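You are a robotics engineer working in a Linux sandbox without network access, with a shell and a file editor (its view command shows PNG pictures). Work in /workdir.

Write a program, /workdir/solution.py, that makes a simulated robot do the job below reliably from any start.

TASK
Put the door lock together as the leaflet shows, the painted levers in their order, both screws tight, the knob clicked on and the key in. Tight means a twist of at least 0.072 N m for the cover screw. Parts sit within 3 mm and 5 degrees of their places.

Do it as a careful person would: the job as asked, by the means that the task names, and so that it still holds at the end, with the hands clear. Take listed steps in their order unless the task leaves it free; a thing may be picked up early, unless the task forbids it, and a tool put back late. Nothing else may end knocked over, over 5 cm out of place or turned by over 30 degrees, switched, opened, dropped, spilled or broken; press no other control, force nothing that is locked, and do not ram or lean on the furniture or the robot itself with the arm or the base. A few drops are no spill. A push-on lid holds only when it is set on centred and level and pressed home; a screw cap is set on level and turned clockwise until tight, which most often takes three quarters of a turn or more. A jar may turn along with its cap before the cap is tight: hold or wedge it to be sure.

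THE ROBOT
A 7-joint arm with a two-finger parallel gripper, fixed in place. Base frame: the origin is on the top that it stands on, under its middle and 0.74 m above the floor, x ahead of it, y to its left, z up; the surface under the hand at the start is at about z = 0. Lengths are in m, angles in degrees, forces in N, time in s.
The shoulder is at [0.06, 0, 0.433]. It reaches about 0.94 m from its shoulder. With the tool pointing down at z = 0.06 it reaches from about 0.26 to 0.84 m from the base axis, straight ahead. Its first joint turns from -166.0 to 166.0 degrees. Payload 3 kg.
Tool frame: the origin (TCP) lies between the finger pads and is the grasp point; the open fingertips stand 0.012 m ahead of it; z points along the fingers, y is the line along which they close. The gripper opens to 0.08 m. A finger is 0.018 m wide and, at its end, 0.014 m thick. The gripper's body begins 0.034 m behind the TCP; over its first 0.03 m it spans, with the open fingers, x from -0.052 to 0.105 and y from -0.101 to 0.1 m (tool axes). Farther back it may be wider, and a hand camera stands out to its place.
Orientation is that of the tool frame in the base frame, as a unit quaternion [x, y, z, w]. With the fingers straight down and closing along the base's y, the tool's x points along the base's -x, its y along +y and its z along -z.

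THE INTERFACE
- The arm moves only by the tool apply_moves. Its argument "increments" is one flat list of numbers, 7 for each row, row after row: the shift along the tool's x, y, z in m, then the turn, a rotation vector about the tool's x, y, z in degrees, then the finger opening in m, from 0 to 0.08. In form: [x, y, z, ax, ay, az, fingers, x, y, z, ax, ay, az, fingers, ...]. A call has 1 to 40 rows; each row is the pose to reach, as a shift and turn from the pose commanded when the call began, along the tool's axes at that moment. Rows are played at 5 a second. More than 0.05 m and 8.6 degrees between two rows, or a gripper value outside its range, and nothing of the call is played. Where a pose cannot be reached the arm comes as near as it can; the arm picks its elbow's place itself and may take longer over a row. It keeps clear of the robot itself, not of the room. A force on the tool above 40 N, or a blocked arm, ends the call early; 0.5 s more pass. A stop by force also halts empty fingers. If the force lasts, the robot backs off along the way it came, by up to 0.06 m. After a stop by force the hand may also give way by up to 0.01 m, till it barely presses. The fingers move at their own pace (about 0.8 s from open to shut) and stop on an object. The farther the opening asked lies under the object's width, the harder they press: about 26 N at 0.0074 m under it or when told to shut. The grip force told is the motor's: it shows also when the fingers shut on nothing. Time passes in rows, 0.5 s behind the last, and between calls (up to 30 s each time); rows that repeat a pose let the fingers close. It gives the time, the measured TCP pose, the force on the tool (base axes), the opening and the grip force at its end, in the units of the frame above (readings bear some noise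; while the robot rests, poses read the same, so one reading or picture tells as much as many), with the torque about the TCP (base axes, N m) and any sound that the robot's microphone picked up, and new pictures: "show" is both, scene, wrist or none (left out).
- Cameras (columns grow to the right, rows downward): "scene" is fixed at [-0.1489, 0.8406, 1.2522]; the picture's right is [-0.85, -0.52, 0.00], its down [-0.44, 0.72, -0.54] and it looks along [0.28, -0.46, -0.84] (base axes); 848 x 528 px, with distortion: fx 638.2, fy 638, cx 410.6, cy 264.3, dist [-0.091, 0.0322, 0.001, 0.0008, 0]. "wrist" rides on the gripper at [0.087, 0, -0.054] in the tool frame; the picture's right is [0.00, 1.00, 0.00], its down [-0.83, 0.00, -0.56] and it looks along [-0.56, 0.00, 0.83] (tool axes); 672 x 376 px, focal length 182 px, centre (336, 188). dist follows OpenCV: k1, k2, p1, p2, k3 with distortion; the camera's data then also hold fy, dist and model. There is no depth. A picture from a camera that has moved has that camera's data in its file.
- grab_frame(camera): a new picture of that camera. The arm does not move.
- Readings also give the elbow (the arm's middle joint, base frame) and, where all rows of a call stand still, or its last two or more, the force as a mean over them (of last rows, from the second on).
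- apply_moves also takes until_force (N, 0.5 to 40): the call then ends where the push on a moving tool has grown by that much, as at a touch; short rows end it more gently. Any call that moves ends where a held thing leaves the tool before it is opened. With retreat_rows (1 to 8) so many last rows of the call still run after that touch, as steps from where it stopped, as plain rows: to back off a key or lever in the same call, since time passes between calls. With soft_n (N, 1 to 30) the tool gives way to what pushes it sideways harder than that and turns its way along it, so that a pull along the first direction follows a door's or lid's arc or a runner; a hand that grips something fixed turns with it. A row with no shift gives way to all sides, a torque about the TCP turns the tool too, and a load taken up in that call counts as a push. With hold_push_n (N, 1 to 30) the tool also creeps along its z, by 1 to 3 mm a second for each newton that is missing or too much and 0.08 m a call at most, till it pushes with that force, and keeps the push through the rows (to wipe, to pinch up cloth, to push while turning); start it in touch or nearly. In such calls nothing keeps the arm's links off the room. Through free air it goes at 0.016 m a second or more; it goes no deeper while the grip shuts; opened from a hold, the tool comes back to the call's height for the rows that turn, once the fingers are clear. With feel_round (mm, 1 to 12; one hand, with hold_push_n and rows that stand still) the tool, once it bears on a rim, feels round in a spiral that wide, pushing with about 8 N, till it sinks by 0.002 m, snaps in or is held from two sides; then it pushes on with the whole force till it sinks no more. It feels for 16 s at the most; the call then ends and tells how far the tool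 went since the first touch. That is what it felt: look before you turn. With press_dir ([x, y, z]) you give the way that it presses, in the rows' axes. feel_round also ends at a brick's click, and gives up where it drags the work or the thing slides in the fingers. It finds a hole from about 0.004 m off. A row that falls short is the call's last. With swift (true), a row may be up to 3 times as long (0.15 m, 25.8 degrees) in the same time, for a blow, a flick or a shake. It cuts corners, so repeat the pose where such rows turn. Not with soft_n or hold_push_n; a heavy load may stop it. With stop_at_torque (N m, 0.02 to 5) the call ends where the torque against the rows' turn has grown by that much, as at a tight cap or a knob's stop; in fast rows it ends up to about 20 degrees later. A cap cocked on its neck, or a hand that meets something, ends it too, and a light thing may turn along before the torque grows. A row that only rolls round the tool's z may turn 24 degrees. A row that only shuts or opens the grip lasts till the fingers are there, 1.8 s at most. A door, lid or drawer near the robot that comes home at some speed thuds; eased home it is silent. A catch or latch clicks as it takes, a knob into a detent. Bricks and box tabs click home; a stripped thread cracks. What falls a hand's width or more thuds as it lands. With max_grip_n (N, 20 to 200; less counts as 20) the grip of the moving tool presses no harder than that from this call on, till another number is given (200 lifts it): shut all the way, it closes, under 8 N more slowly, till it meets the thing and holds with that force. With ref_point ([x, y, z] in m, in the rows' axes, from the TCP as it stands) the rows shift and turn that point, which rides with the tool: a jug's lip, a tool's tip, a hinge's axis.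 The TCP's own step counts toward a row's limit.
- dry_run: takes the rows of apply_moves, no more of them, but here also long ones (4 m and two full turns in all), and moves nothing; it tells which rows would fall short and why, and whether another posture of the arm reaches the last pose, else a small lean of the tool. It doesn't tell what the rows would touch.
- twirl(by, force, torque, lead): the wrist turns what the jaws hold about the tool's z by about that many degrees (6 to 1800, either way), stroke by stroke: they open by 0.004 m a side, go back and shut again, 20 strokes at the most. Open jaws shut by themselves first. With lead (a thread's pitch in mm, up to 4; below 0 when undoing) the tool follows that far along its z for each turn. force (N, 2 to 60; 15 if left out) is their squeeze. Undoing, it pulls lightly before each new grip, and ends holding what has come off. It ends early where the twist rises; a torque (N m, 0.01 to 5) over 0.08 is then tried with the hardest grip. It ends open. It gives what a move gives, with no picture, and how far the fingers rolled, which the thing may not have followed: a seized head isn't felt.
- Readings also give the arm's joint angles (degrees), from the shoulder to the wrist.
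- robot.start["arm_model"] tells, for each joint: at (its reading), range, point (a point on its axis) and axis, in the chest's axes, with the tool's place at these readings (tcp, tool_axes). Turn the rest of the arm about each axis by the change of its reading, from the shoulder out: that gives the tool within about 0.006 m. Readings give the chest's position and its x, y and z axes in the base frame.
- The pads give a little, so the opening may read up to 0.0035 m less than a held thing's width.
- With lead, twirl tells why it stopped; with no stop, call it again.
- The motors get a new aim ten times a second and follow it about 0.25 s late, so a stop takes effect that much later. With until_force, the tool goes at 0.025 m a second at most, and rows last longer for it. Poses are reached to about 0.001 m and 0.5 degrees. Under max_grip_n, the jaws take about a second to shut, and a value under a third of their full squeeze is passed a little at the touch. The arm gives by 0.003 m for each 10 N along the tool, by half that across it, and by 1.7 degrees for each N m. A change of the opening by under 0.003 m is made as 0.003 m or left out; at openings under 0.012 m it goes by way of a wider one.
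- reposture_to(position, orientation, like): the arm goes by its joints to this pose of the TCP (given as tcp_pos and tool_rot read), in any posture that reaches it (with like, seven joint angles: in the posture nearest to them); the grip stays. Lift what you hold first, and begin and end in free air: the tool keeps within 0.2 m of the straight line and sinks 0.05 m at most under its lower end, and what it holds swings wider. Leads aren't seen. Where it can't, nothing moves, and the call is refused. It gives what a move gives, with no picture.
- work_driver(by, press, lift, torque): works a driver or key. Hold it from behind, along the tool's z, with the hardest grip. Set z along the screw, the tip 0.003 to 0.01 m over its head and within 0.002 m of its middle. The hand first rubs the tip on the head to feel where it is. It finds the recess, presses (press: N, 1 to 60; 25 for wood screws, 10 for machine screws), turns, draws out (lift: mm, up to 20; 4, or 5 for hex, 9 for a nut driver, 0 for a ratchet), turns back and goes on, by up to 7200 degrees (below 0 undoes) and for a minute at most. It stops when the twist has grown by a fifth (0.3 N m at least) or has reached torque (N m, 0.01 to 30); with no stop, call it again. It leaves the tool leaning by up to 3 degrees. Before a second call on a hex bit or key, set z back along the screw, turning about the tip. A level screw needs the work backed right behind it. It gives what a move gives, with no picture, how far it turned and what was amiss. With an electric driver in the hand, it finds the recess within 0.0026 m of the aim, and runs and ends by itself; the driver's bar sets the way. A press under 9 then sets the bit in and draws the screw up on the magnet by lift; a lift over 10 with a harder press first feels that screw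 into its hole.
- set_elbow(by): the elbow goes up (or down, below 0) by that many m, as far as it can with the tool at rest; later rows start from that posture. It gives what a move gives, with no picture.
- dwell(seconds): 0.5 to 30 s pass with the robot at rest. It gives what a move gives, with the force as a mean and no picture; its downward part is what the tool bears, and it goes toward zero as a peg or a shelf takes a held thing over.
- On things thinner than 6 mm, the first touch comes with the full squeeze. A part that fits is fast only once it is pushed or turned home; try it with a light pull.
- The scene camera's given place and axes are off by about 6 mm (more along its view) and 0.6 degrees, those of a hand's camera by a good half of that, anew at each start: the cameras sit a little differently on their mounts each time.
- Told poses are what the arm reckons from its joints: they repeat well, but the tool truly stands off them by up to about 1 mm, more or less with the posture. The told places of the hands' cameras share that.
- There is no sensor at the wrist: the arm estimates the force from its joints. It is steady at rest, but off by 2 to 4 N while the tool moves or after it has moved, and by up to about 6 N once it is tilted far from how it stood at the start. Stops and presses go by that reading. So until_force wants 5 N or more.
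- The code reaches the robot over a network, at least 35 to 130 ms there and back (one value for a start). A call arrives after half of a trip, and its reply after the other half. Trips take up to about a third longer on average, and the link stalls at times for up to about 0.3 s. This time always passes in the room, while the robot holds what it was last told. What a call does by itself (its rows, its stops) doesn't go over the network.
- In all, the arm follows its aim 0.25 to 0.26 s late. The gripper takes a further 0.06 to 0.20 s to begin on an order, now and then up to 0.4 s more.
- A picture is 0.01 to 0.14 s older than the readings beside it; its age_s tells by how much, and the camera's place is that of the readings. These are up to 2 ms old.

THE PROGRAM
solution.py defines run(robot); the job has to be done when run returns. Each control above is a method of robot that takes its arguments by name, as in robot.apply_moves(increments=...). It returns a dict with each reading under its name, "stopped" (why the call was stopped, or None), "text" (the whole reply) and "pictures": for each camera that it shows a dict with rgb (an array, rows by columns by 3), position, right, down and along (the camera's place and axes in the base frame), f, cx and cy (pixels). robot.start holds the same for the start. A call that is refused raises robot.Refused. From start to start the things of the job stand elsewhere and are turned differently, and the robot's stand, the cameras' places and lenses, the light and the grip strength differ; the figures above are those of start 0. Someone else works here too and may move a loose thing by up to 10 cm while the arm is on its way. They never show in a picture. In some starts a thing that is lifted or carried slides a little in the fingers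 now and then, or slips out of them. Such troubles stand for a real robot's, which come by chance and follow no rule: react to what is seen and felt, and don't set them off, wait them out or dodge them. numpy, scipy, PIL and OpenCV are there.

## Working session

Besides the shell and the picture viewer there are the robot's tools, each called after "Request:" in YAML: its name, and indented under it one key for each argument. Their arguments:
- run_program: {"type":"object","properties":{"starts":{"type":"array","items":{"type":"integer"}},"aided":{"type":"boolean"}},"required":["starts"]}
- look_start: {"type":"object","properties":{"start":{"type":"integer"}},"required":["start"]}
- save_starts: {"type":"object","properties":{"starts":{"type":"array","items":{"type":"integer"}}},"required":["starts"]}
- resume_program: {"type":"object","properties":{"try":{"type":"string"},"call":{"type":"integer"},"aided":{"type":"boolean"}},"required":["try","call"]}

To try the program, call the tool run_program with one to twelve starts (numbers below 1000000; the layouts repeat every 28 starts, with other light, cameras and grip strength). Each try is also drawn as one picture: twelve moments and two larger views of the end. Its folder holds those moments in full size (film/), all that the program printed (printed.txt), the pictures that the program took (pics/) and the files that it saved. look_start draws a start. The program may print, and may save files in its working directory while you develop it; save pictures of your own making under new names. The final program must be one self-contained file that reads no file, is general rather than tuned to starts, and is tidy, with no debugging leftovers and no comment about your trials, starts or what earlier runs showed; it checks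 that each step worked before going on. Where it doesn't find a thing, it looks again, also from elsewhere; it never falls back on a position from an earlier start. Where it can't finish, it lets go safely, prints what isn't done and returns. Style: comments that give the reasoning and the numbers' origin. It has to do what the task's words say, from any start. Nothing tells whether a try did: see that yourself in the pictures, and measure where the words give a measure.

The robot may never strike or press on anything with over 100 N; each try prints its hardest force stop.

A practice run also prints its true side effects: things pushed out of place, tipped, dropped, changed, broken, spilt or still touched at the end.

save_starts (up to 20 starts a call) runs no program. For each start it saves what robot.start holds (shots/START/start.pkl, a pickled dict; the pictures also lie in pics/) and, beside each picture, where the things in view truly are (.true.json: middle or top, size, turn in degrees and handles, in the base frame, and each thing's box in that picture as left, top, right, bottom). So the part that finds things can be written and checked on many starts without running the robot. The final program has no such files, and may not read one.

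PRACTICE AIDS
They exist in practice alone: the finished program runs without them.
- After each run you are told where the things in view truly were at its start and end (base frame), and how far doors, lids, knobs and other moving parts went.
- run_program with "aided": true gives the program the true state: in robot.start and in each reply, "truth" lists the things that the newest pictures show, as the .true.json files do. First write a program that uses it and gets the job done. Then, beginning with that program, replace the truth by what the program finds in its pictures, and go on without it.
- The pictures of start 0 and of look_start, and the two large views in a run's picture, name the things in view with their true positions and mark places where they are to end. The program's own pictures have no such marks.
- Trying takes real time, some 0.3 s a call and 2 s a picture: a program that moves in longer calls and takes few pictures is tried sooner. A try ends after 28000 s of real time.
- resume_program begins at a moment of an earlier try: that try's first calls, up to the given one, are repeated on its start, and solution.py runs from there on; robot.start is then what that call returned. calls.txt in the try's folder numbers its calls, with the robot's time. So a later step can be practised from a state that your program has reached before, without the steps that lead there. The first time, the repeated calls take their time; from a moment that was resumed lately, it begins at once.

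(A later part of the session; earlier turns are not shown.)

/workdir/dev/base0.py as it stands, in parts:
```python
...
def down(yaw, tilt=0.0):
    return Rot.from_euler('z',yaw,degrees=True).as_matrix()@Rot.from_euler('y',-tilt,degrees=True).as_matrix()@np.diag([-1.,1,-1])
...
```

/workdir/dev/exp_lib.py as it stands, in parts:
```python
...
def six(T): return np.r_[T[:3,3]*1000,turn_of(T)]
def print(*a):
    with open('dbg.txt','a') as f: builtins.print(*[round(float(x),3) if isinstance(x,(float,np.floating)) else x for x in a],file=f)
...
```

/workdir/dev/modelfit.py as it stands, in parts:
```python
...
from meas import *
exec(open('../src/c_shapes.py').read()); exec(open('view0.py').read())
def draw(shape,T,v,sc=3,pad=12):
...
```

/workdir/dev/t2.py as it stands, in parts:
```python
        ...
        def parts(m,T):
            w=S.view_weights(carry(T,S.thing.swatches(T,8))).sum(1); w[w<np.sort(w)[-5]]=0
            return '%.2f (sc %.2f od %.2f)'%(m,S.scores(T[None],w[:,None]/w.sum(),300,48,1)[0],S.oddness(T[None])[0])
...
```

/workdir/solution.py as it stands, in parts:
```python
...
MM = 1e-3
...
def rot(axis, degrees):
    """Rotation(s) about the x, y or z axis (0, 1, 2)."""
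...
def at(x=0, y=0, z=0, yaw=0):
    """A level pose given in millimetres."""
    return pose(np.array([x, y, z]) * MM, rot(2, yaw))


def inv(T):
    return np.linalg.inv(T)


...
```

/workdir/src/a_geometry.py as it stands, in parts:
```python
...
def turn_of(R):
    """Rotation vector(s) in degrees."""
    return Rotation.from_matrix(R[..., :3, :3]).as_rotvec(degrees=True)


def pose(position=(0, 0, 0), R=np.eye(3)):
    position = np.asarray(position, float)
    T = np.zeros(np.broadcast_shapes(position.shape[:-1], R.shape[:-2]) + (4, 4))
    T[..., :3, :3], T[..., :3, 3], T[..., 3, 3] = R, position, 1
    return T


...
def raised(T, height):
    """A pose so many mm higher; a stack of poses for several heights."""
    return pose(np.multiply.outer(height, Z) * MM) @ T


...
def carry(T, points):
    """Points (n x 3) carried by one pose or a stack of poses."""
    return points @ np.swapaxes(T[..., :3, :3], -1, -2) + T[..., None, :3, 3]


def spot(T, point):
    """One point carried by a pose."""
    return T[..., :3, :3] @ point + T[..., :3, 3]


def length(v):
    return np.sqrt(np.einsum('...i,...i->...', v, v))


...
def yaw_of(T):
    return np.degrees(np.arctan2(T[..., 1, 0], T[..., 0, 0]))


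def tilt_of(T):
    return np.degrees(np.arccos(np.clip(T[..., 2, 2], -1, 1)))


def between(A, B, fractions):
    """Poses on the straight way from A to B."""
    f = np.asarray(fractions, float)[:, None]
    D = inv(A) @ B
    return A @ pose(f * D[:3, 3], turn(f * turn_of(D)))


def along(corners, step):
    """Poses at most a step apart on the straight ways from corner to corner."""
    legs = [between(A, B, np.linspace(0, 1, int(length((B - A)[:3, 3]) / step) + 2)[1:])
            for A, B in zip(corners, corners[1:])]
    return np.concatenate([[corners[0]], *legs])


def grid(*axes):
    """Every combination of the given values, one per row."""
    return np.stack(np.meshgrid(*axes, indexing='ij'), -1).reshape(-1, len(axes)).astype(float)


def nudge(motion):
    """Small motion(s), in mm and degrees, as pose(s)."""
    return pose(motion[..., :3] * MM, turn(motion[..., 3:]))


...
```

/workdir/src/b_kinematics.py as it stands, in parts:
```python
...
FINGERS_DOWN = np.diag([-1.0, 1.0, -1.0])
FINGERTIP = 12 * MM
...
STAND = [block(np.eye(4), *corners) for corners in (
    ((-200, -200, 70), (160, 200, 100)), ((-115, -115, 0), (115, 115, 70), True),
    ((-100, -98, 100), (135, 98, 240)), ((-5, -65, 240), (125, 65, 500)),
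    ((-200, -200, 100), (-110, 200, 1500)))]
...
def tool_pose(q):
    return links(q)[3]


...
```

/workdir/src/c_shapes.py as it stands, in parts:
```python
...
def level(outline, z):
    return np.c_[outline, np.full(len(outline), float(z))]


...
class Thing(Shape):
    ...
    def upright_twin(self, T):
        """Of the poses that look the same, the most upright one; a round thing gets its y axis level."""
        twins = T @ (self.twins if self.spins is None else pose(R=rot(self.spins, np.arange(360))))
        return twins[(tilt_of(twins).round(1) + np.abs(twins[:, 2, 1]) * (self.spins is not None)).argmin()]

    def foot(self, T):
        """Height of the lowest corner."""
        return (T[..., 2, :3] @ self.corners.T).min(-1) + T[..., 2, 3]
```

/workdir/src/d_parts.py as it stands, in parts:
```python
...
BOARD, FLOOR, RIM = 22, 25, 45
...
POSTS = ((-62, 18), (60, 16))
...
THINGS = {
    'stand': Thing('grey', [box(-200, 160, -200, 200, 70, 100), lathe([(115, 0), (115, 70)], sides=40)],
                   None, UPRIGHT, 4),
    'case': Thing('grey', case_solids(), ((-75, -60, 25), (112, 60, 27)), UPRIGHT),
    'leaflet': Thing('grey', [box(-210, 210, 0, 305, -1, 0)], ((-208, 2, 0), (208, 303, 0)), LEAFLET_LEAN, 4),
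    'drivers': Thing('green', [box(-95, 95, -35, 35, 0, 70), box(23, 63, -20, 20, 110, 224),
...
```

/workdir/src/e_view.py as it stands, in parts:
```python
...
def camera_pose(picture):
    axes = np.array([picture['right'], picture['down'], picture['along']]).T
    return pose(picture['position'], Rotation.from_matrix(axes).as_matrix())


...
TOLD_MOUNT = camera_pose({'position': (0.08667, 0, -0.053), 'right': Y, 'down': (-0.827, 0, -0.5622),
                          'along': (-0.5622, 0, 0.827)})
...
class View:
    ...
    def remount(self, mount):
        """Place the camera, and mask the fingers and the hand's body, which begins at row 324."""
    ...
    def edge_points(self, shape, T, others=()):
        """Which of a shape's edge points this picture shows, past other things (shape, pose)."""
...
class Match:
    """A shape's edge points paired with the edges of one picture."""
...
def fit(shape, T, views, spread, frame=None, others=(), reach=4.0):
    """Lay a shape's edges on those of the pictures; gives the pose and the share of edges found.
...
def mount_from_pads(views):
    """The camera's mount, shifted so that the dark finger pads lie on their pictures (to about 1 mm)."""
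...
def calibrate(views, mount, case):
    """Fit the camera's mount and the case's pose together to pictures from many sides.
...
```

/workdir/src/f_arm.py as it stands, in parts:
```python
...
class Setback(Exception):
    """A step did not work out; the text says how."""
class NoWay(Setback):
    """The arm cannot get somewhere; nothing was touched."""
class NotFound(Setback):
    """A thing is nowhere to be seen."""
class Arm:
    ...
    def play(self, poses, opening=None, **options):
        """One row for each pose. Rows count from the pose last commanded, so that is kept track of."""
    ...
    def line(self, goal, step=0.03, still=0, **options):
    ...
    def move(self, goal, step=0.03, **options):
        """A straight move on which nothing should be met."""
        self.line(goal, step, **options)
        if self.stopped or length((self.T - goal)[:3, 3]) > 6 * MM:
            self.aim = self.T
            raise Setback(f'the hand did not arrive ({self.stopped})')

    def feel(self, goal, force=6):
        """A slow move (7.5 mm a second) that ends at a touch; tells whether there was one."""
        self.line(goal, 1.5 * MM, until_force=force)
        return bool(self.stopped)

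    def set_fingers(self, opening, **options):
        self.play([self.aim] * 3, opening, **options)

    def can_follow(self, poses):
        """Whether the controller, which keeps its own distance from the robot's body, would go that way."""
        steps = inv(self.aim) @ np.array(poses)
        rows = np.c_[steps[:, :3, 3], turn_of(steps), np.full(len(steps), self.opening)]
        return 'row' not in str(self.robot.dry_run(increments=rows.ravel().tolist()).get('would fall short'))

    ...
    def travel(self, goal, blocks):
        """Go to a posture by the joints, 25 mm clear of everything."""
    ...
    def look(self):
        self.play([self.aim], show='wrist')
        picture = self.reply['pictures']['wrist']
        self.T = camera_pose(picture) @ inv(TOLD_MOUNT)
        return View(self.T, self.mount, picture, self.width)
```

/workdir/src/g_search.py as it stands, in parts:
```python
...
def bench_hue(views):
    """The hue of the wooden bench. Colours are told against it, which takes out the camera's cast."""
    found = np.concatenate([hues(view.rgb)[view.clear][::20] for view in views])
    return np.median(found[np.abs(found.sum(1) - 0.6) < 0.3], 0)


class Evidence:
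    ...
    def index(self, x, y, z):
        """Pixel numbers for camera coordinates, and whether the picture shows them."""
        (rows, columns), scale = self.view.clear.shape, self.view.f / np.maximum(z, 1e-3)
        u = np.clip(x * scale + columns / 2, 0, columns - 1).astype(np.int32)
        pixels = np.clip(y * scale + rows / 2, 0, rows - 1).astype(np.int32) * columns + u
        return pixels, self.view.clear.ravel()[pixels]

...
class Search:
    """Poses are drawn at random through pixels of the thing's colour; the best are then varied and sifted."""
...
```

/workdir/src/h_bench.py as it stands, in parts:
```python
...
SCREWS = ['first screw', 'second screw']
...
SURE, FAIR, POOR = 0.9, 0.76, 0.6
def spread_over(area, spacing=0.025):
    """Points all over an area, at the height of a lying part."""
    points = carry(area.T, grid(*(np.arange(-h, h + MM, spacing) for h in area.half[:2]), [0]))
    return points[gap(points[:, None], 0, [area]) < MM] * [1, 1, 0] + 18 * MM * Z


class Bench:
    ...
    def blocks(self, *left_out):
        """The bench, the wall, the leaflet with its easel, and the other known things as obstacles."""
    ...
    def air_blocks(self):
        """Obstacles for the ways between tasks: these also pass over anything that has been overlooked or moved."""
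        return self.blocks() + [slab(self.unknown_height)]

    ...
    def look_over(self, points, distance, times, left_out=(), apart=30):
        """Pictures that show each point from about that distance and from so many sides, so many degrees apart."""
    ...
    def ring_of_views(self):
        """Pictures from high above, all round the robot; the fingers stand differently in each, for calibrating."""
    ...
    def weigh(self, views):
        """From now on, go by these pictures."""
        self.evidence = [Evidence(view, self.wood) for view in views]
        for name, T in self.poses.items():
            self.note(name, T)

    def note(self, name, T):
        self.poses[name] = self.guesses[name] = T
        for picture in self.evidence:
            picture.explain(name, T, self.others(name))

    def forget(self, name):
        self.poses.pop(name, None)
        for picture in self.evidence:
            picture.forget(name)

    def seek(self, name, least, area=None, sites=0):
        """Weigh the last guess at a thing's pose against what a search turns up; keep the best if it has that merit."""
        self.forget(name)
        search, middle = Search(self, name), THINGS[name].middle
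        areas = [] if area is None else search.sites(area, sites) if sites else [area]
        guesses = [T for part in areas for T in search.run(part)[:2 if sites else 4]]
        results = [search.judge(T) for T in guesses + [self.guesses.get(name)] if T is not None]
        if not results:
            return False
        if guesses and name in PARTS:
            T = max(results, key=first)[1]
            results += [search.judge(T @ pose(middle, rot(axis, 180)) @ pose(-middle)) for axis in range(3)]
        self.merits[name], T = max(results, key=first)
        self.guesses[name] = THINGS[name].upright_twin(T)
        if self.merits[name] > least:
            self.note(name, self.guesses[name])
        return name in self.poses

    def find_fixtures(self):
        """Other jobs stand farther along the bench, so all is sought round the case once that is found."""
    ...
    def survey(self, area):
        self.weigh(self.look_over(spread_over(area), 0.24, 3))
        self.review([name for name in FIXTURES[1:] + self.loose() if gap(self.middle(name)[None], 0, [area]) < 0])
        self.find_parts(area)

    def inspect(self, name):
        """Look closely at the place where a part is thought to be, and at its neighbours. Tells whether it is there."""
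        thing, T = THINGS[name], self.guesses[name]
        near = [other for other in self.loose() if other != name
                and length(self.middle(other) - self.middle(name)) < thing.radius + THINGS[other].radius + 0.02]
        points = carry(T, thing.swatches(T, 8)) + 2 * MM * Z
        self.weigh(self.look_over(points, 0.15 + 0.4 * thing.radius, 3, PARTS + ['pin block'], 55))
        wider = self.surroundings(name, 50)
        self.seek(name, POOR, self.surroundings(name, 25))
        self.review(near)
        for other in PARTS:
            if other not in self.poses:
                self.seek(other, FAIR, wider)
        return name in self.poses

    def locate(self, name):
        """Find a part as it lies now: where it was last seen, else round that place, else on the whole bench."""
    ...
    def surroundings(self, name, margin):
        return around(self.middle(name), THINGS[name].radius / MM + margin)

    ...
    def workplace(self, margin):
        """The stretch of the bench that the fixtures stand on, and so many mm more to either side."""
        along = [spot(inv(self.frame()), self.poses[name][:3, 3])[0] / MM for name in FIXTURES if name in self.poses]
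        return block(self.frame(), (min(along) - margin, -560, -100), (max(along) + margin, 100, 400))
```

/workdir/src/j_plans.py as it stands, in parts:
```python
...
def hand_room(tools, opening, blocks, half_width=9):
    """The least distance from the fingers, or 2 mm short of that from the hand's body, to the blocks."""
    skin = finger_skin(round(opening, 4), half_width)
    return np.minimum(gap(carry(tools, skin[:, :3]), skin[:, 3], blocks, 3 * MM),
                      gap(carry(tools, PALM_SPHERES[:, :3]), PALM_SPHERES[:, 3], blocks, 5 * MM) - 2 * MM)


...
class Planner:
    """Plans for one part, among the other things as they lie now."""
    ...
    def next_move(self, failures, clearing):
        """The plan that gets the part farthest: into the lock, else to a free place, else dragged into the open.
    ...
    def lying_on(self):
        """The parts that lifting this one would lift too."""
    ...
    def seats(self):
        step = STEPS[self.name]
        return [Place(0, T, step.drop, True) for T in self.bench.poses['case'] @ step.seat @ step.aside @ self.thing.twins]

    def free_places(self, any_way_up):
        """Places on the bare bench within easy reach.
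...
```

```bash
cd /workdir; grep -h -i -E "twist|torque|snap|rolled|left the|leaves|sank|feel" runs/0{08,09,10,11,12}*/{dbg,printed}.txt 2>/dev/null | cut -c1-520 | head -16; grep -h -E "^ *(shut|held|case)" runs/01[012]*/dbg.txt | cut -c1-170 | head -30; grep -n "def pick" runs/012_start14/solution.py
```

```text
     None ['clock: 482.6', 'tcp_pos: [0.4849, -0.014, 0.0606]', 'ft_force: [-0.4, 1.1, 0.2]', 'wrist_torque: [-0.17, -0.08, 0.06]', 'gripper_width: 0.0149', 'grip_force: 0.0', 'fingers rolled: 1010.0', 'strokes: 7']
     the twist at the wrist rose to the torque asked for ['clock: 561.3', 'tcp_pos: [0.4851, -0.0143, 0.0601]', 'ft_force: [-0.4, 0.8, 0.9]', 'wrist_torque: [-0.19, -0.06, 0.01]', 'gripper_width: 0.0146', 'grip_force: 0.0', 'fingers rolled: 663.0', 'strokes: 9', 'stopped: the twist at the wrist rose to the torque asked for']
     the jaws are shut, and hold nothing ['clock: 599.7', 'tcp_pos: [0.5961, -0.1322, 0.059]', 'ft_force: [0.1, 2.8, 1.8]', 'wrist_torque: [-0.29, -0.14, 0.24]', 'gripper_width: 0.0', 'grip_force: 31.0', 'stops so far: 1, the hardest at 40 N', 'fingers rolled: 0.0', 'strokes: 0', 'stopped: the jaws are shut, and hold nothing']
     ['clock: 429.8', 'tcp_pos: [0.6018, -0.1257, 0.0625]', 'ft_force: [-1.2, -0.4, 0.1]', 'wrist_torque: [0.12, -0.13, 0.19]', "stopped in row 5: the force on the tool changed by as much as was asked; the commanded pose now lies on the row's line, as far along as the tool got"]
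     ['clock: 447.7', 'tcp_pos: [0.5992, -0.1277, 0.06]', 'ft_force: [-2.4, -8.0, 9.1]', 'wrist_torque: [0.11, -0.13, 0.24]', 'the tool went since the first touch: [-0.0026, -0.0022, -0.0024]']
     ['clock: 448.9', 'tcp_pos: [0.5997, -0.1276, 0.0608]', 'ft_force: [-2.6, -0.9, 2.3]', 'wrist_torque: [0.12, -0.23, 0.24]', "stopped in row 3: the force on the tool changed by as much as was asked; the commanded pose now lies on the row's line, as far along as the tool got"]
     ['clock: 492.0', 'tcp_pos: [0.4912, -0.1035, 0.1155]', 'ft_force: [-0.5, 1.4, 0.2]', 'wrist_torque: [-0.06, -0.14, -0.03]', "stopped in row 5: the force on the tool changed by as much as was asked; the commanded pose now lies on the row's line, as far along as the tool got"]
     ['clock: 501.0', 'tcp_pos: [0.4883, -0.1008, 0.0907]', 'ft_force: [-1.1, 0.0, 2.0]', 'wrist_torque: [0.05, -0.24, 0.12]', 'the tool went since the first touch: [-0.0031, 0.0028, -0.0245]', 'stopped in row 5: it sank and bears again, or is held from two sides; the commanded pose is now the measured one']
     ['clock: 502.3', 'tcp_pos: [0.4883, -0.1009, 0.0907]', 'ft_force: [-2.2, 0.5, 5.0]', 'wrist_torque: [0.14, -0.06, 0.03]', "stopped in row 3: the force on the tool changed by as much as was asked; the commanded pose now lies on the row's line, as far along as the tool got"]
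     ['clock: 539.5', 'tcp_pos: [0.5388, -0.0681, 0.0973]', 'ft_force: [-0.7, 0.7, 0.8]', 'wrist_torque: [-0.09, -0.11, -0.06]', "stopped in row 5: the force on the tool changed by as much as was asked; the commanded pose now lies on the row's line, as far along as the tool got"]
     ['clock: 545.9', 'tcp_pos: [0.5379, -0.0678, 0.0729]', 'ft_force: [-0.9, 0.4, 1.2]', 'wrist_torque: [-0.06, -0.11, 0.13]', 'the tool went since the first touch: [-0.002, 0.0016, -0.0225]', 'stopped in row 5: it sank and bears again, or is held from two sides; the commanded pose is now the measured one']
     ['clock: 547.2', 'tcp_pos: [0.538, -0.0678, 0.0729]', 'ft_force: [-0.8, -0.1, 1.5]', 'wrist_torque: [-0.11, -0.1, 0.11]', "stopped in row 2: the force on the tool changed by as much as was asked; the commanded pose now lies on the row's line, as far along as the tool got"]
     ['clock: 598.0', 'tcp_pos: [0.5378, -0.0687, 0.0661]', 'ft_force: [-1.1, 1.0, 2.1]', 'wrist_torque: [-0.19, -0.12, 0.03]', "stopped in row 27: the force on the tool changed by as much as was asked; the commanded pose now lies on the row's line, as far along as the tool got"]
     ['clock: 667.1', 'tcp_pos: [0.5378, -0.0689, 0.0975]', 'ft_force: [-0.1, 0.7, 0.9]', 'wrist_torque: [-0.11, -0.05, 0.07]', "stopped in row 19: the force on the tool changed by as much as was asked; the commanded pose now lies on the row's line, as far along as the tool got"]
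     ['clock: 684.7', 'tcp_pos: [0.5376, -0.0695, 0.0948]', 'ft_force: [1.5, 3.8, -3.1]', 'wrist_torque: [-0.26, -0.03, 0.03]', 'the tool went since the first touch: [-0.0004, -0.0004, -0.0026]', 'heard: snap', 'stopped in row 5: it sank and bears again, or is held from two sides; the commanded pose is now the measured one']
     ['clock: 685.5', 'tcp_pos: [0.5377, -0.0694, 0.0947]', 'ft_force: [1.3, 6.2, 0.9]', 'wrist_torque: [-0.24, 0.02, 0.05]']
    shut err [ 0.65  0.25 -0.24 -0.22  0.1   0.07] F [-1.3  0.   2. ] w 7.7 39.2  
    held [ 0.35 -0.16 -0.24 -0.23  0.09  0.07] 0.67
    case [ 0.27 -0.44 -0.77 -0.   -0.    0.07] 0.63 held [ 0.59 -0.53 -0.2  -0.11  0.07  0.07] 0.6 off [-0.12  1.06 15.99 -0.36 -0.01 -0.09]
    shut err [ 0.34  0.56 -0.11 -0.18  0.09 -0.05] F [-1.5  0.5  1. ] w 0.0 30.9  
    held [ 21.27   2.41  27.55   5.82 -51.87   3.57] 0.69
    case [ 0.06 -0.44 -0.46 -0.   -0.    0.07] 0.79 held [ 21.5    2.42  33.3    5.75 -51.47   3.53] 0.13 off [-1.97  0.82 13.19 -0.36  0.14  0.2 ]
    shut err [-0.13  0.29  0.33  0.15  0.08 -0.04] F [-2.4 -0.3  0.3] w 30.7 40.0  
    held [ 1.09 -0.1   0.71 -0.16  0.02  0.12] 0.91
    case [ 0.01  0.27 -1.17  0.   -0.    0.01] 0.94 held [ 1.05 -0.33  0.68 -0.12  0.02 -0.03] 0.91 off [-0.37  0.48 22.18  0.6  -0.16  0.01]
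    case [-1.04 -0.52 -0.29  0.    0.    0.05] 0.94 held [ 0.98 -0.34  0.68 -0.14  0.19  0.05] 0.93 off [ 0.57  0.43 20.95  0.07  0.11 -0.14]
    shut err [ 0.32  0.28 -0.23 -0.01 -0.08 -0.2 ] F [-0.9  1.8  1.2] w 4.8 40.4  
    held [ 0.36 -0.2  -0.22 -0.04  0.06 -0.8 ] 0.54
    case [ 1.37  0.06  0.41  0.   -0.01 -0.04] 0.81 held [ 0.54 -0.24 -0.22 -0.27  0.19 -0.66] 0.63 off [-0.95  0.56 32.36 -0.2  -0.23  0.24]
    case [ 0.03  0.17 -0.15  0.01 -0.    0.01] 0.81 held [ 0.56 -0.3  -0.23 -0.36  0.24 -0.76] 0.62 off [-0.31 -0.29 33.31  0.01  0.29 -0.16]
    shut err [ 0.5   0.35 -0.26 -0.07 -0.12 -0.26] F [-0.8  0.4  0.1] w 7.4 40.6  
    held [ 1.44 -0.38 -0.26 -0.11  0.09 -0.27] 0.5
    case [-0.33 -0.23  0.46 -0.    0.   -0.01] 0.63 held [ 1.5  -0.33 -0.23 -0.35  0.16 -0.24] 0.81 off [ 0.18  0.72 26.74  0.03  0.    0.09]
    case [ 0.06  0.2  -0.16 -0.    0.   -0.02] 0.63 held [ 1.56 -0.36 -0.23 -0.45  0.28 -0.23] 0.86 off [-0.34 -0.22 26.78 -0.09  0.09  0.11]
    shut err [ 0.33  0.09  0.19  0.02  0.39 -0.11] F [ 0.7  0.7 -0.1] w 38.6 40.3  
    held [-0.49 -0.21  5.13 -0.23 -0.46 -1.35] 0.81
    case [ 0.24 -0.12  0.09 -0.01  0.   -0.02] 0.79 held [ 0.06 -0.25  5.21 -0.03 -0.23 -1.41] 0.77 off [ 0.17  0.64 37.   -0.03 -0.42 -0.14]
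    case [ 0.1   0.02  0.02 -0.01 -0.    0.01] 0.8 held [ 0.06 -0.24  5.19  0.03 -0.23 -1.44] 0.78 off [-0.32  0.09 36.67  0.23 -0.06 -0.11]
    shut err [ 0.7   0.05  0.29 -0.36 -0.18 -0.2 ] F [-1.   0.8  1. ] w 31.9 40.2  
    held [-0.18 -0.45  0.28 -0.1   0.38  0.22] 0.48
    case [-0.49 -0.64 -0.34 -0.    0.01 -0.15] 0.68 held [-0.13 -0.55  0.17 -0.23  0.42  0.99] 0.55 off [ 0.53  0.8  26.97 -0.4  -0.01 -0.63]
    case [-0.36  0.17 -0.04  0.    0.    0.08] 0.78 held [-0.1  -0.6   0.14 -0.26  0.45  1.36] 0.56 off [ 0.17  0.   27.08  0.2   0.21 -0.21]
683:    def pick(s,n,g,width,seat,T=None,force=40):
```

```bash
cd /workdir; python3 - <<'E'
p='src/f_arm.py'; s=open(p).read()
old=s[s.index("    def feel("):s.index("    def set_fingers(")]
s=s.replace(old,'''    def feel(self, goal, force=6, step=1.5 * MM):
        """A slow move that ends at a touch; tells whether there was one."""
        self.line(goal, step, until_force=force)
        return bool(self.stopped)

    def press(self, poses, force, **options):
        """Rows during which the tool keeps pushing straight down."""
        self.play(poses, hold_push_n=force, press_dir=(-self.aim[2, :3]).tolist(), **options)

''')
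s=s.replace('''        self.T = camera_pose(picture) @ inv(TOLD_MOUNT)
''','''        # Counting the next rows from the measured pose takes out what the arm lags behind its aim.
        self.aim = self.T = camera_pose(picture) @ inv(TOLD_MOUNT)
''')
open(p,'w').write(s)
p='src/c_shapes.py'; s=open(p).read()
s=s.replace('''    def foot(self, T):''','''    def levelled(self, T):
        """The pose without a tilt that is too small for the pictures to tell."""
        if tilt_of(T) > min(np.degrees(1.3 * MM / self.radius), 6):
            return T
        return pose(spot(T, self.middle), rot(2, yaw_of(T))) @ pose(-self.middle)

    def foot(self, T):''')
open(p,'w').write(s)
p='src/h_bench.py'; s=open(p).read()
s=s.replace("search, middle = Search(self, name), THINGS[name].middle","search, thing = Search(self, name), THINGS[name]").replace("T @ pose(middle, rot(axis, 180)) @ pose(-middle))","T @ pose(thing.middle, rot(axis, 180)) @ pose(-thing.middle))")
s=s.replace("THINGS[name].upright_twin(T)","thing.levelled(thing.upright_twin(T))")
s=s.replace('''        self.seek(name, POOR, self.surroundings(name, 25))
''','''        self.seek(name, POOR, self.surroundings(name, 25))
        trace('inspect', name, len(self.evidence), self.merits[name], self.guesses[name])
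''')
open(p,'w').write(s)
E
cat > src/k_hand.py <<'E'
# ----------------------------------------------------------------------------
# Handling one part: taking, carrying, fitting, dragging
# ----------------------------------------------------------------------------

# The parts have 0.3 to 0.7 mm of play. One that does not go in is tried again so far off (mm along
# the tool's x and y); mostly along x, which the slanting camera tells worst.
PECKS = ((0, 0), (0.8, 0), (-0.8, 0), (0, 0.8), (0, -0.8), (1.6, 0), (-1.6, 0))

# These go into a hole, or over a pin, of something fixed, so the arm can feel for it.
FELT_IN = ('follower', 'key', 'spindle', 'rose', 'knob')


class Hand:
    def __init__(self, bench):
        self.bench, self.arm = bench, bench.arm
        self.name, self.hold, self.width, self.plainness = None, None, 0, 0
        self.way_out, self.failures = [], []

    def enter(self, posture, path, opening=None):
        """Go to the outer end of a path, if the controller will follow it in from there."""
        self.arm.travel(posture, self.bench.air_blocks())
        if opening is not None:
            self.arm.set_fingers(opening)
        if not self.arm.can_follow(path[::-1]):
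            raise NoWay('the arm would come too near its own body')

    def leave(self):
        """Back out to free air, the first stretch slowly."""
        way, self.way_out = self.way_out, []
        for number, T in enumerate(way):
            self.arm.line(T, 0.03 if number else 8 * MM)
            if self.arm.stopped and not self.holding():
                self.arm.line(T)

    def holding(self):
        """The opening reads up to 3.5 mm under a held part's width. A lost part is next sought under the hand."""
        if self.name and self.arm.width < max(self.width - 5 * MM, 1.2 * MM):
            T = self.arm.T @ self.hold
            self.bench.guesses[self.name] = raised(T, 10 - THINGS[self.name].foot(T) / MM)
            self.name, self.arm.load = None, np.zeros((0, 4))
        return self.name is not None

    def check_hold(self):
        if not self.holding():
            raise Setback('the part slipped out of the fingers')

    def set_hold(self, T):
        self.hold = inv(self.arm.T) @ T
        self.arm.load = np.c_[carry(self.hold, THINGS[self.name].samples[0][:60]), np.full(60, 2 * MM)]

    def take(self, name, plan):
        arm, bench, thing = self.arm, self.bench, THINGS[name]
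        T, others = bench.poses[name], bench.others(name)
        grip = inv(T) @ plan.path[0]
        doubted = any(length((failure - plan.path[0])[:3, 3]) < 15 * MM for failure in self.failures)
        self.failures.append(plan.path[0])
        self.enter(plan.posture, plan.path, plan.opening)
        self.way_out = plan.path[1:]
        for corner in plan.path[-2:0:-1]:
            arm.move(corner)

        # A last look from this posture takes out the arm's own error, and shows if the part has been moved meanwhile.
        view = arm.look()
        T, found = fit(thing, T, [view], [1.5, 1.5, 0.2, 0.1, 0.1, 0.01 if thing.spins == 2 else 2], None, others, 3)
        trace('standoff', name, found, T)
        if found < 0.22 and not doubted:
            raise Setback(f'the {name} is no longer where it was')

        # Where the fingertips have to go right down to what the part lies on, they feel for it.
        tool = T @ grip
        deeper = 2 * (hand_room(raised(tool, -0.8), plan.opening, bench.blocks(name)) < 0)
        arm.feel(between(tool, arm.aim, [0.15])[0], 8, 4 * MM) or arm.feel(raised(tool, -deeper))
        trace('down', name, six(inv(tool) @ arm.T), deeper, bool(arm.stopped))
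        if length((arm.T - tool)[:3, 3]) > 2.8 * MM:
            raise Setback(f'the fingers met something beside the {name}')
        arm.play([arm.aim] * 6, 0, max_grip_n=60)
        view = arm.look()
        trace('shut', name, arm.width / MM, plan.width / MM, arm.reply['grip_force'])
        if not max(plan.width - 4.5 * MM, 1.5 * MM) < arm.width < plan.width + 2.5 * MM:
            arm.set_fingers(plan.opening)
            raise Setback(f'the fingers did not shut on the {name}')

        # The pads have centred and squared the part; its height is still that of its support.
        T = pose(view.tool[:3, 1] * (inv(tool) @ view.tool)[1, 3]) @ T
        T, self.plainness = fit(thing, T, [view], [1.5, 1.5, 0.1, 0.5, 0.5, 0.01 if thing.spins == 2 else 3], None, others, 3)
        trace('held', name, self.plainness, T)
        self.name, self.width = name, max(arm.width, plan.width - MM)
        self.set_hold(T)
        bench.forget(name)
        self.failures.pop()
        self.way_out = [pose((corner - plan.path[0])[:3, 3]) @ arm.aim for corner in plan.path[1:]]
        self.leave()
        self.check_hold()

    def watch(self):
        """Look at the part in the fingers, where it may have slid; gives the picture."""
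        view = self.arm.look()
        self.check_hold()
        thing, frame = THINGS[self.name], view.tool @ pose(8 * MM * Z)
        T = view.tool @ self.hold
        twist = 0.01 if thing.spins == 2 else 1
        found = fit(thing, T, [view], [0.5, 0.3, 0.1, 0.2, 0.4, twist], frame, reach=2.5)[::-1]
        first_found = found[0]  # trace
        if found[0] < 0.85 * self.plainness:
            slides = grid(np.arange(-9, 10, 1.5), [0], np.arange(-3, 14, 1.5), [0], np.arange(-8, 9, 4), [0])
            shown, guesses = view.edge_points(thing, T)[::2], frame @ nudge(slides) @ inv(frame) @ T
            merits = [Match(view, thing, guess, shown, 2).weights.sum() for guess in guesses]
            slid = max((fit(thing, guess, [view], [1, 0.3, 1, 0.5, 3, twist], frame, reach=3)[::-1]
                        for guess in guesses[np.argsort(merits)[-10:]]), key=first)
            found = slid if slid[0] > found[0] + 0.12 else found
        trace('watch', self.name, first_found, found[0], six(inv(frame) @ found[1] @ inv(T) @ frame), found[1])
        self.set_hold(found[1])
        return view

    def let_go(self, T):
        """Open by 3 mm, which is all the room there is in the case, and note the part as lying at T."""
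        name, arm = self.name, self.arm
        arm.set_fingers(self.width + 3.5 * MM)
        self.name, arm.load = None, np.zeros((0, 4))
        self.bench.note(name, T)

    def come_over(self, setting, height):
        """Carry the part to so many mm over a place."""
        tool = setting.place.T @ inv(self.hold)
        try:
            self.enter(setting.posture, [raised(tool, setting.drop), tool_pose(setting.posture)])
            self.way_out = [self.arm.aim]
            self.arm.move(raised(tool, height))
        except NoWay:
            self.arm.refused.append(setting.posture)
            raise
        finally:
            self.check_hold()

    def lay_down(self, setting):
        arm, place = self.arm, setting.place.T
        self.come_over(setting, 25)
        self.watch()
        arm.feel(raised(place @ inv(self.hold), -3), step=2.5 * MM)
        self.check_hold()
        self.let_go(arm.T @ self.hold)
        arm.set_fingers(self.width + 12 * MM)
        self.leave()

    def sight(self, case):
        """Where the case is, as seen in the same picture as the held part."""
        view = self.watch()
        others = self.bench.others('case') + [(THINGS[self.name], view.tool @ self.hold)]
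        case, found = fit(THINGS['case'], case, [view], [1, 1, 0.7, 0.02, 0.02, 0.3], None, others, 3)
        trace('sight', found, six(inv(self.bench.poses['case']) @ case))
        return case

    def insert(self, setting):
        """Lower the part into its seat and let go. Gives the case's pose as seen from there."""
        arm, bench, name = self.arm, self.bench, self.name
        thing, step, case = THINGS[name], STEPS[name], bench.poses['case']
        seat = inv(case) @ setting.place.T
        if name in SCREWS:
            # Halfway between the hole in the cover and that in the post.
            hole = spot(inv(case) @ bench.poses['cover'] @ inv(STEPS['cover'].seat), seat[:3, 3])
            seat = pose((hole - seat[:3, 3]) * [0.5, 0.5, 0]) @ seat

        def height():
            """How far the part's highest-standing corner is from home."""
            return (carry(arm.T @ self.hold, thing.corners) - carry(case @ seat, thing.corners))[:, 2].max() / MM

        self.come_over(setting, step.hover + 16)
        case = self.sight(case)
        for peck in PECKS:
            drops = np.arange(0, step.drop + 1.1, 0.5)
            free = hand_room(raised(case @ seat @ inv(self.hold), drops), self.width, bench.blocks() + STAND) > -0.5 * MM
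            if not free.any():
                raise Setback(f'the {name} has slid too far in the fingers')
            drop = max(drops[free.argmax()], 0)
            arm.move(raised(case @ seat @ inv(self.hold), step.hover), 5 * MM)
            case = self.sight(case)
            goal = pose(rot(2, yaw_of(arm.T)) @ [*peck, 0] * MM) @ case @ seat @ inv(self.hold)
            arm.move(raised(goal, step.hover), still=1)
            arm.feel(raised(goal, drop - 1.5))
            self.check_hold()
            trace('peck', name, peck, drop, height(), bool(arm.stopped), arm.T @ self.hold)
            if name in FELT_IN and (height() > drop + 1.8 or name == 'knob'):
                arm.press([arm.aim] * 5, 24 if name == 'knob' else 8, feel_round=3)
                self.snapped = 'heard: snap' in arm.reply['text']
                arm.line(raised(goal, (arm.T - goal)[2, 3] / MM), MM)
                arm.feel(raised(goal, drop - 1.5))
                trace('felt', name, height(), self.snapped, arm.T @ self.hold)
            self.watch()
            if height() < (step.drop if peck == PECKS[-1] else max(drop, setting.drop)) + 1.8:
                self.way_out = [raised(arm.T, 35), raised(arm.T, max(112 - arm.T[2, 3] / MM, 60))]
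                self.let_go(case @ seat @ inv(step.aside))
                return case
            arm.move(raised(arm.T, max(step.hover - (arm.T - goal)[2, 3] / MM, 0)), 5 * MM)
        raise Setback(f'the {name} would not go into its seat')

    def drag(self, name, plan):
        arm, bench = self.arm, self.bench
        above_end, behind_end, end, start, behind_start, above_start = plan.path
        self.failures.append(start)
        self.enter(plan.posture, plan.path, 0)
        self.way_out = [behind_start, above_start]
        arm.move(behind_start)
        arm.feel(start @ pose(-4 * MM * Z), 8, 4 * MM) or arm.feel(raised(start, -4))
        trace('touch', name, six(inv(start) @ arm.T), bool(arm.stopped))
        if length((arm.T - start)[:3, 3]) > 4.5 * MM:
            raise Setback(f'the fingers met something on their way to the {name}')
        shift = end @ inv(start)
        arm.press([arm.aim] * 3 + list(along([arm.aim, shift @ arm.aim], 8 * MM)), 8)
        trace('dragged', name, six(inv(end) @ arm.T), arm.stopped, shift @ bench.poses[name])
        bench.note(name, pose((arm.T - start)[:3, 3] * [1, 1, 0]) @ bench.poses[name])
        self.way_out = [pose((corner - end)[:3, 3]) @ arm.T for corner in (behind_end, above_end)]
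        self.leave()
E
cat > src/l_job.py <<'E'
# ----------------------------------------------------------------------------
# The job
# ----------------------------------------------------------------------------

class Job:
    def __init__(self, robot):
        self.arm = Arm(robot)
        self.bench = Bench(self.arm)
        self.hand = Hand(self.bench)
        self.tight = []

    def get_bearings(self):
        """Find the tall things from high above, calibrate the camera on the case, then look for the parts."""
        arm, bench = self.arm, self.bench
        views = bench.ring_of_views()
        arm.mount = mount_from_pads(views)
        for view in views:
            view.remount(arm.mount)
        bench.wood = bench_hue(views)
        for _ in range(3):
            bench.weigh(views)
            if bench.find_fixtures():
                break
            known = 'case' in bench.poses and 'leaflet' in bench.poses
            views += bench.look_over(spread_over(bench.workplace(300), 0.06), 0.5, 2) if known else bench.ring_of_views()
        else:
            raise NotFound('the case and the things that stand round it were not all found')
        bench.unknown_height = 80
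        rim = carry(bench.poses['case'], grid([-80, 0, 100], [-60, 0, 60], [RIM + 1]) * MM)
        arm.mount, case = calibrate(bench.look_over(rim, 0.22, 6, ['case']), arm.mount, bench.poses['case'])
        bench.note('case', THINGS['case'].levelled(case))
        bench.survey(bench.workplace(300))
        bench.unknown_height = 60
        trace('survey', six(case), {n[:6]: round(float(m), 2) for n, m in bench.merits.items()})

    def misfit(self, name, case):
        """How far a part is from its seat, as a share of what is allowed: 2 mm and 3.5 degrees.

        The task allows 3 mm and 5 degrees. The cover has to be within 1 mm for the screws to pass.
        """
        thing = THINGS[name]
        offsets = inv(case @ STEPS[name].seat @ thing.twins) @ thing.upright_twin(self.bench.poses[name])
        if name == 'cover':
            holes = level(POSTS, 0) * MM
            return length((carry(offsets[0], holes) - holes) * [1, 1, 0.5]).max() / MM
        angle = tilt_of(offsets[0]) if thing.spins == 2 else length(turn_of(offsets)).min()
        return max(length(spot(offsets[0], thing.middle) - thing.middle) / (2 * MM), angle / 3.5)

    def check_seat(self, name, case):
        """On the way out, look from two places whether the part sits."""
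        arm, bench, hand = self.arm, self.bench, self.hand
        arm.move(hand.way_out.pop(0), 8 * MM)
        views = [arm.look()]
        hand.leave()
        sidesteps = pose(rot(2, yaw_of(arm.T) + np.array([180, 130, 230, 90, 270])) @ X * 0.06) @ arm.aim
        for T in sidesteps[hand_room(sidesteps, arm.opening, bench.blocks() + STAND) > 2.9 * MM][:1]:
            arm.line(T)
        views.append(arm.look())
        twist = 0.01 if THINGS[name].spins == 2 else 3
        T, found = fit(THINGS[name], bench.poses[name], views, [1.5, 1.5, 0.5, 0.5, 0.5, twist], None, bench.others(name))
        bench.note(name, bench.poses['case'] @ inv(case) @ T)
        trace('check', name, found, self.misfit(name, bench.poses['case']), six(inv(case @ STEPS[name].seat) @ T), T)
        return found > 0.25 and self.misfit(name, bench.poses['case']) < 1

    def advance(self, name, waiting=()):
        """One move toward having a part in the lock, or out of the way of those waiting. Tells whether it is in."""
        bench, hand = self.bench, self.hand
        bench.locate(name)
        if not waiting and self.misfit(name, bench.poses['case']) < 1.25:
            return True
        planner = Planner(bench, name)
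        blockers = [other for other in planner.lying_on() if other not in waiting]
        if not blockers:
            plan, places = planner.next_move(hand.failures, bool(waiting))
            if plan is None:
                raise Setback(f'the hand cannot get at the {name}')
            trace('plan', name, plan.cost, plan.width / MM, plan.opening / MM, plan.in_the_way, places and places[0].in_lock, six(inv(planner.T) @ plan.path[0] @ pose(R=FINGERS_DOWN)))
            blockers = [other for other in plan.in_the_way if other not in waiting]
        if blockers:
            return self.advance(blockers[0], (*waiting, name))
        if places is None:
            hand.drag(name, plan)
            return False
        hand.take(name, plan)
        hand.watch()
        setting = planner.setting(inv(hand.hold), hand.width, places)
        if setting is None:
            raise Setback(f'the {name} sits badly in the fingers')
        if not setting.place.in_lock:
            hand.lay_down(setting)
            return False
        return self.check_seat(name, hand.insert(setting))

    def free_hand(self):
        """After a setback: back out, and lay down on the bench whatever is still held."""
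        hand = self.hand
        for _ in range(3):
            try:
                hand.leave()
                if not hand.holding():
                    self.arm.line(raised(self.arm.aim, max(112 - self.arm.T[2, 3] / MM, 0)))
                    return
                self.bench.guesses[hand.name] = self.arm.T @ hand.hold
                planner = Planner(self.bench, hand.name)
                setting = planner.setting(inv(hand.hold), hand.width, planner.free_places(True))
                if setting:
                    hand.lay_down(setting)
            except Setback as setback:
                print(f'While freeing the hand: {setback}.')
        if hand.holding():
            hand.way_out = [self.arm.aim]
            self.arm.feel(raised(self.arm.aim, -self.arm.aim[2, 3] / MM), step=4 * MM)
            hand.let_go(self.arm.T @ hand.hold)
            hand.leave()

    def persist(self, action, name, tries):
        """Repeat an action until it reports success."""
        setbacks = 0
        for _ in range(3 * tries):
            try:
                if action(name):
                    return
            except Setback as setback:
                print(f'{name}: {setback}.')
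                self.free_hand()
                setbacks += 3 if isinstance(setback, NotFound) else 1
                if setbacks >= tries:
                    break
        raise Setback(f'no way on with the {name}')

    def tighten(self, name):
        """Turn a screw in by its head, to 0.1 N m (0.072 is asked). Its pitch is 0.8 mm."""
        arm, bench, hand = self.arm, self.bench, self.hand
        grip = at(z=12.5) @ pose(FINGERTIP * Z, FINGERS_DOWN)
        planner = Planner(bench, name)
        setting = planner.setting(grip, 20 * MM, planner.seats())
        if setting is None:
            raise Setback(f'the hand cannot get at the {name}')
        tool = setting.place.T @ grip
        hand.enter(setting.posture, [tool, tool_pose(setting.posture)], 20 * MM)
        hand.way_out = [arm.aim]
        arm.move(raised(tool, 20))
        view = arm.look()
        case, _ = fit(THINGS['case'], bench.poses['case'], [view], [1, 1, 0.7, 0.02, 0.02, 0.3], None, bench.others('case'), 3)
        arm.feel(case @ inv(bench.poses['case']) @ tool, step=3 * MM)
        start = arm.T[2, 3]
        for _ in range(3):
            arm.note(arm.robot.twirl(by=1080, force=25, torque=0.1, lead=0.8))
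            trace('twirl', name, arm.stopped, arm.reply.get('fingers rolled'), (start - arm.T[2, 3]) / MM)
            if arm.stopped:
                break
        tight = 'torque asked' in str(arm.stopped)
        arm.aim, arm.opening = arm.T, 20 * MM
        hand.way_out = [raised(arm.T, 20), raised(arm.T, 60)]
        hand.leave()
        if not tight:
            raise Setback(f'the {name} did not come tight')
        bench.note(name, raised(setting.place.T, -4.5))
        return True

    def assemble(self):
        self.get_bearings()
        for name in STEPS:
            self.hand.failures = []
            self.persist(self.advance, name, 5)
            self.bench.fitted.append(name)
            trace('FITTED', name)
            # The cover would turn along with a single screw, so both go in before either is tightened.
            for screw in SCREWS if name == SCREWS[-1] else ():
                self.persist(self.tighten, screw, 2)
                self.tight.append(screw)


def run(robot):
    job = Job(robot)
    try:
        job.assemble()
    except (Setback, robot.Refused) as setback:
        job.free_hand()
        left = [f'fit the {name}' for name in STEPS if name not in job.bench.fitted]
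        left += [f'tighten the {name}' for name in SCREWS if name not in job.tight]
        print(f'Stopped: {setback}. Not done: {", ".join(left)}.')
    else:
        print('The lock is put together.')
E
ls runs/017_start8/pics | head -4; head -12 runs/017_start8/calls.txt; head -5 runs/017_start8/trace.txt | cut -c1-250
```

```text
000_scene.json
000_scene.png
000_wrist.json
000_wrist.png
1 0.8 s apply_moves
2 3.6 s reposture_to
3 5.8 s apply_moves
4 6.7 s apply_moves
5 8.1 s reposture_to
6 9.9 s apply_moves
7 10.8 s apply_moves
8 12.2 s reposture_to
9 14.0 s apply_moves
10 14.8 s apply_moves
11 16.5 s reposture_to
12 18.4 s apply_moves
1 apply_moves {'increments': (1, [-0.0, 0.0, 0.0, 0.0, -0.0, -0.0, 80.0])} -> t=0.8 p=[0.0842, -0.5311, 0.348] F=[0.0, 0.0, -0.1] w=0.08 q=[-87, 3, -1, 128, 0, 49, -88]  
2 reposture_to {'position': [0.122, -0.454, 0.34], 'like': [-61, -3, -21, 135, -3, 58, -5]} -> t=3.6 p=[0.122, -0.4537, 0.34] F=[1.3, -2.0, 1.6] w=0.08 q=[-64, -3, -18, 135, -3, 58, -5]  
3 apply_moves {'increments': (5, [0.0, -0.0, 0.0, 0.0, -0.0, 0.0, 20.0])} -> t=5.8 p=[0.1219, -0.4537, 0.3399] F=[1.4, -2.2, 1.6] w=0.0202 q=[-64, -3, -18, 135, -3, 58, -5]  
4 apply_moves {'increments': (1, [0.0, -0.0, 0.0, 0.0, -0.0, 0.0, 20.0]), 'show': 'wrist'} -> t=6.7 p=[0.1219, -0.4537, 0.3399] F=[1.1, -1.9, 1.5] w=0.0202 q=[-64, -3, -18, 135, -3, 58, -5]  
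5 reposture_to {'position': [0.244, -0.291, 0.34], 'like': [-55, -16, -1, 148, -3, 68, -5]} -> t=8.1 p=[0.2442, -0.2905, 0.3403] F=[-0.1, 0.0, 2.2] w=0.0202 q=[-54, -16, -2, 148, -3, 68, -5]  
```

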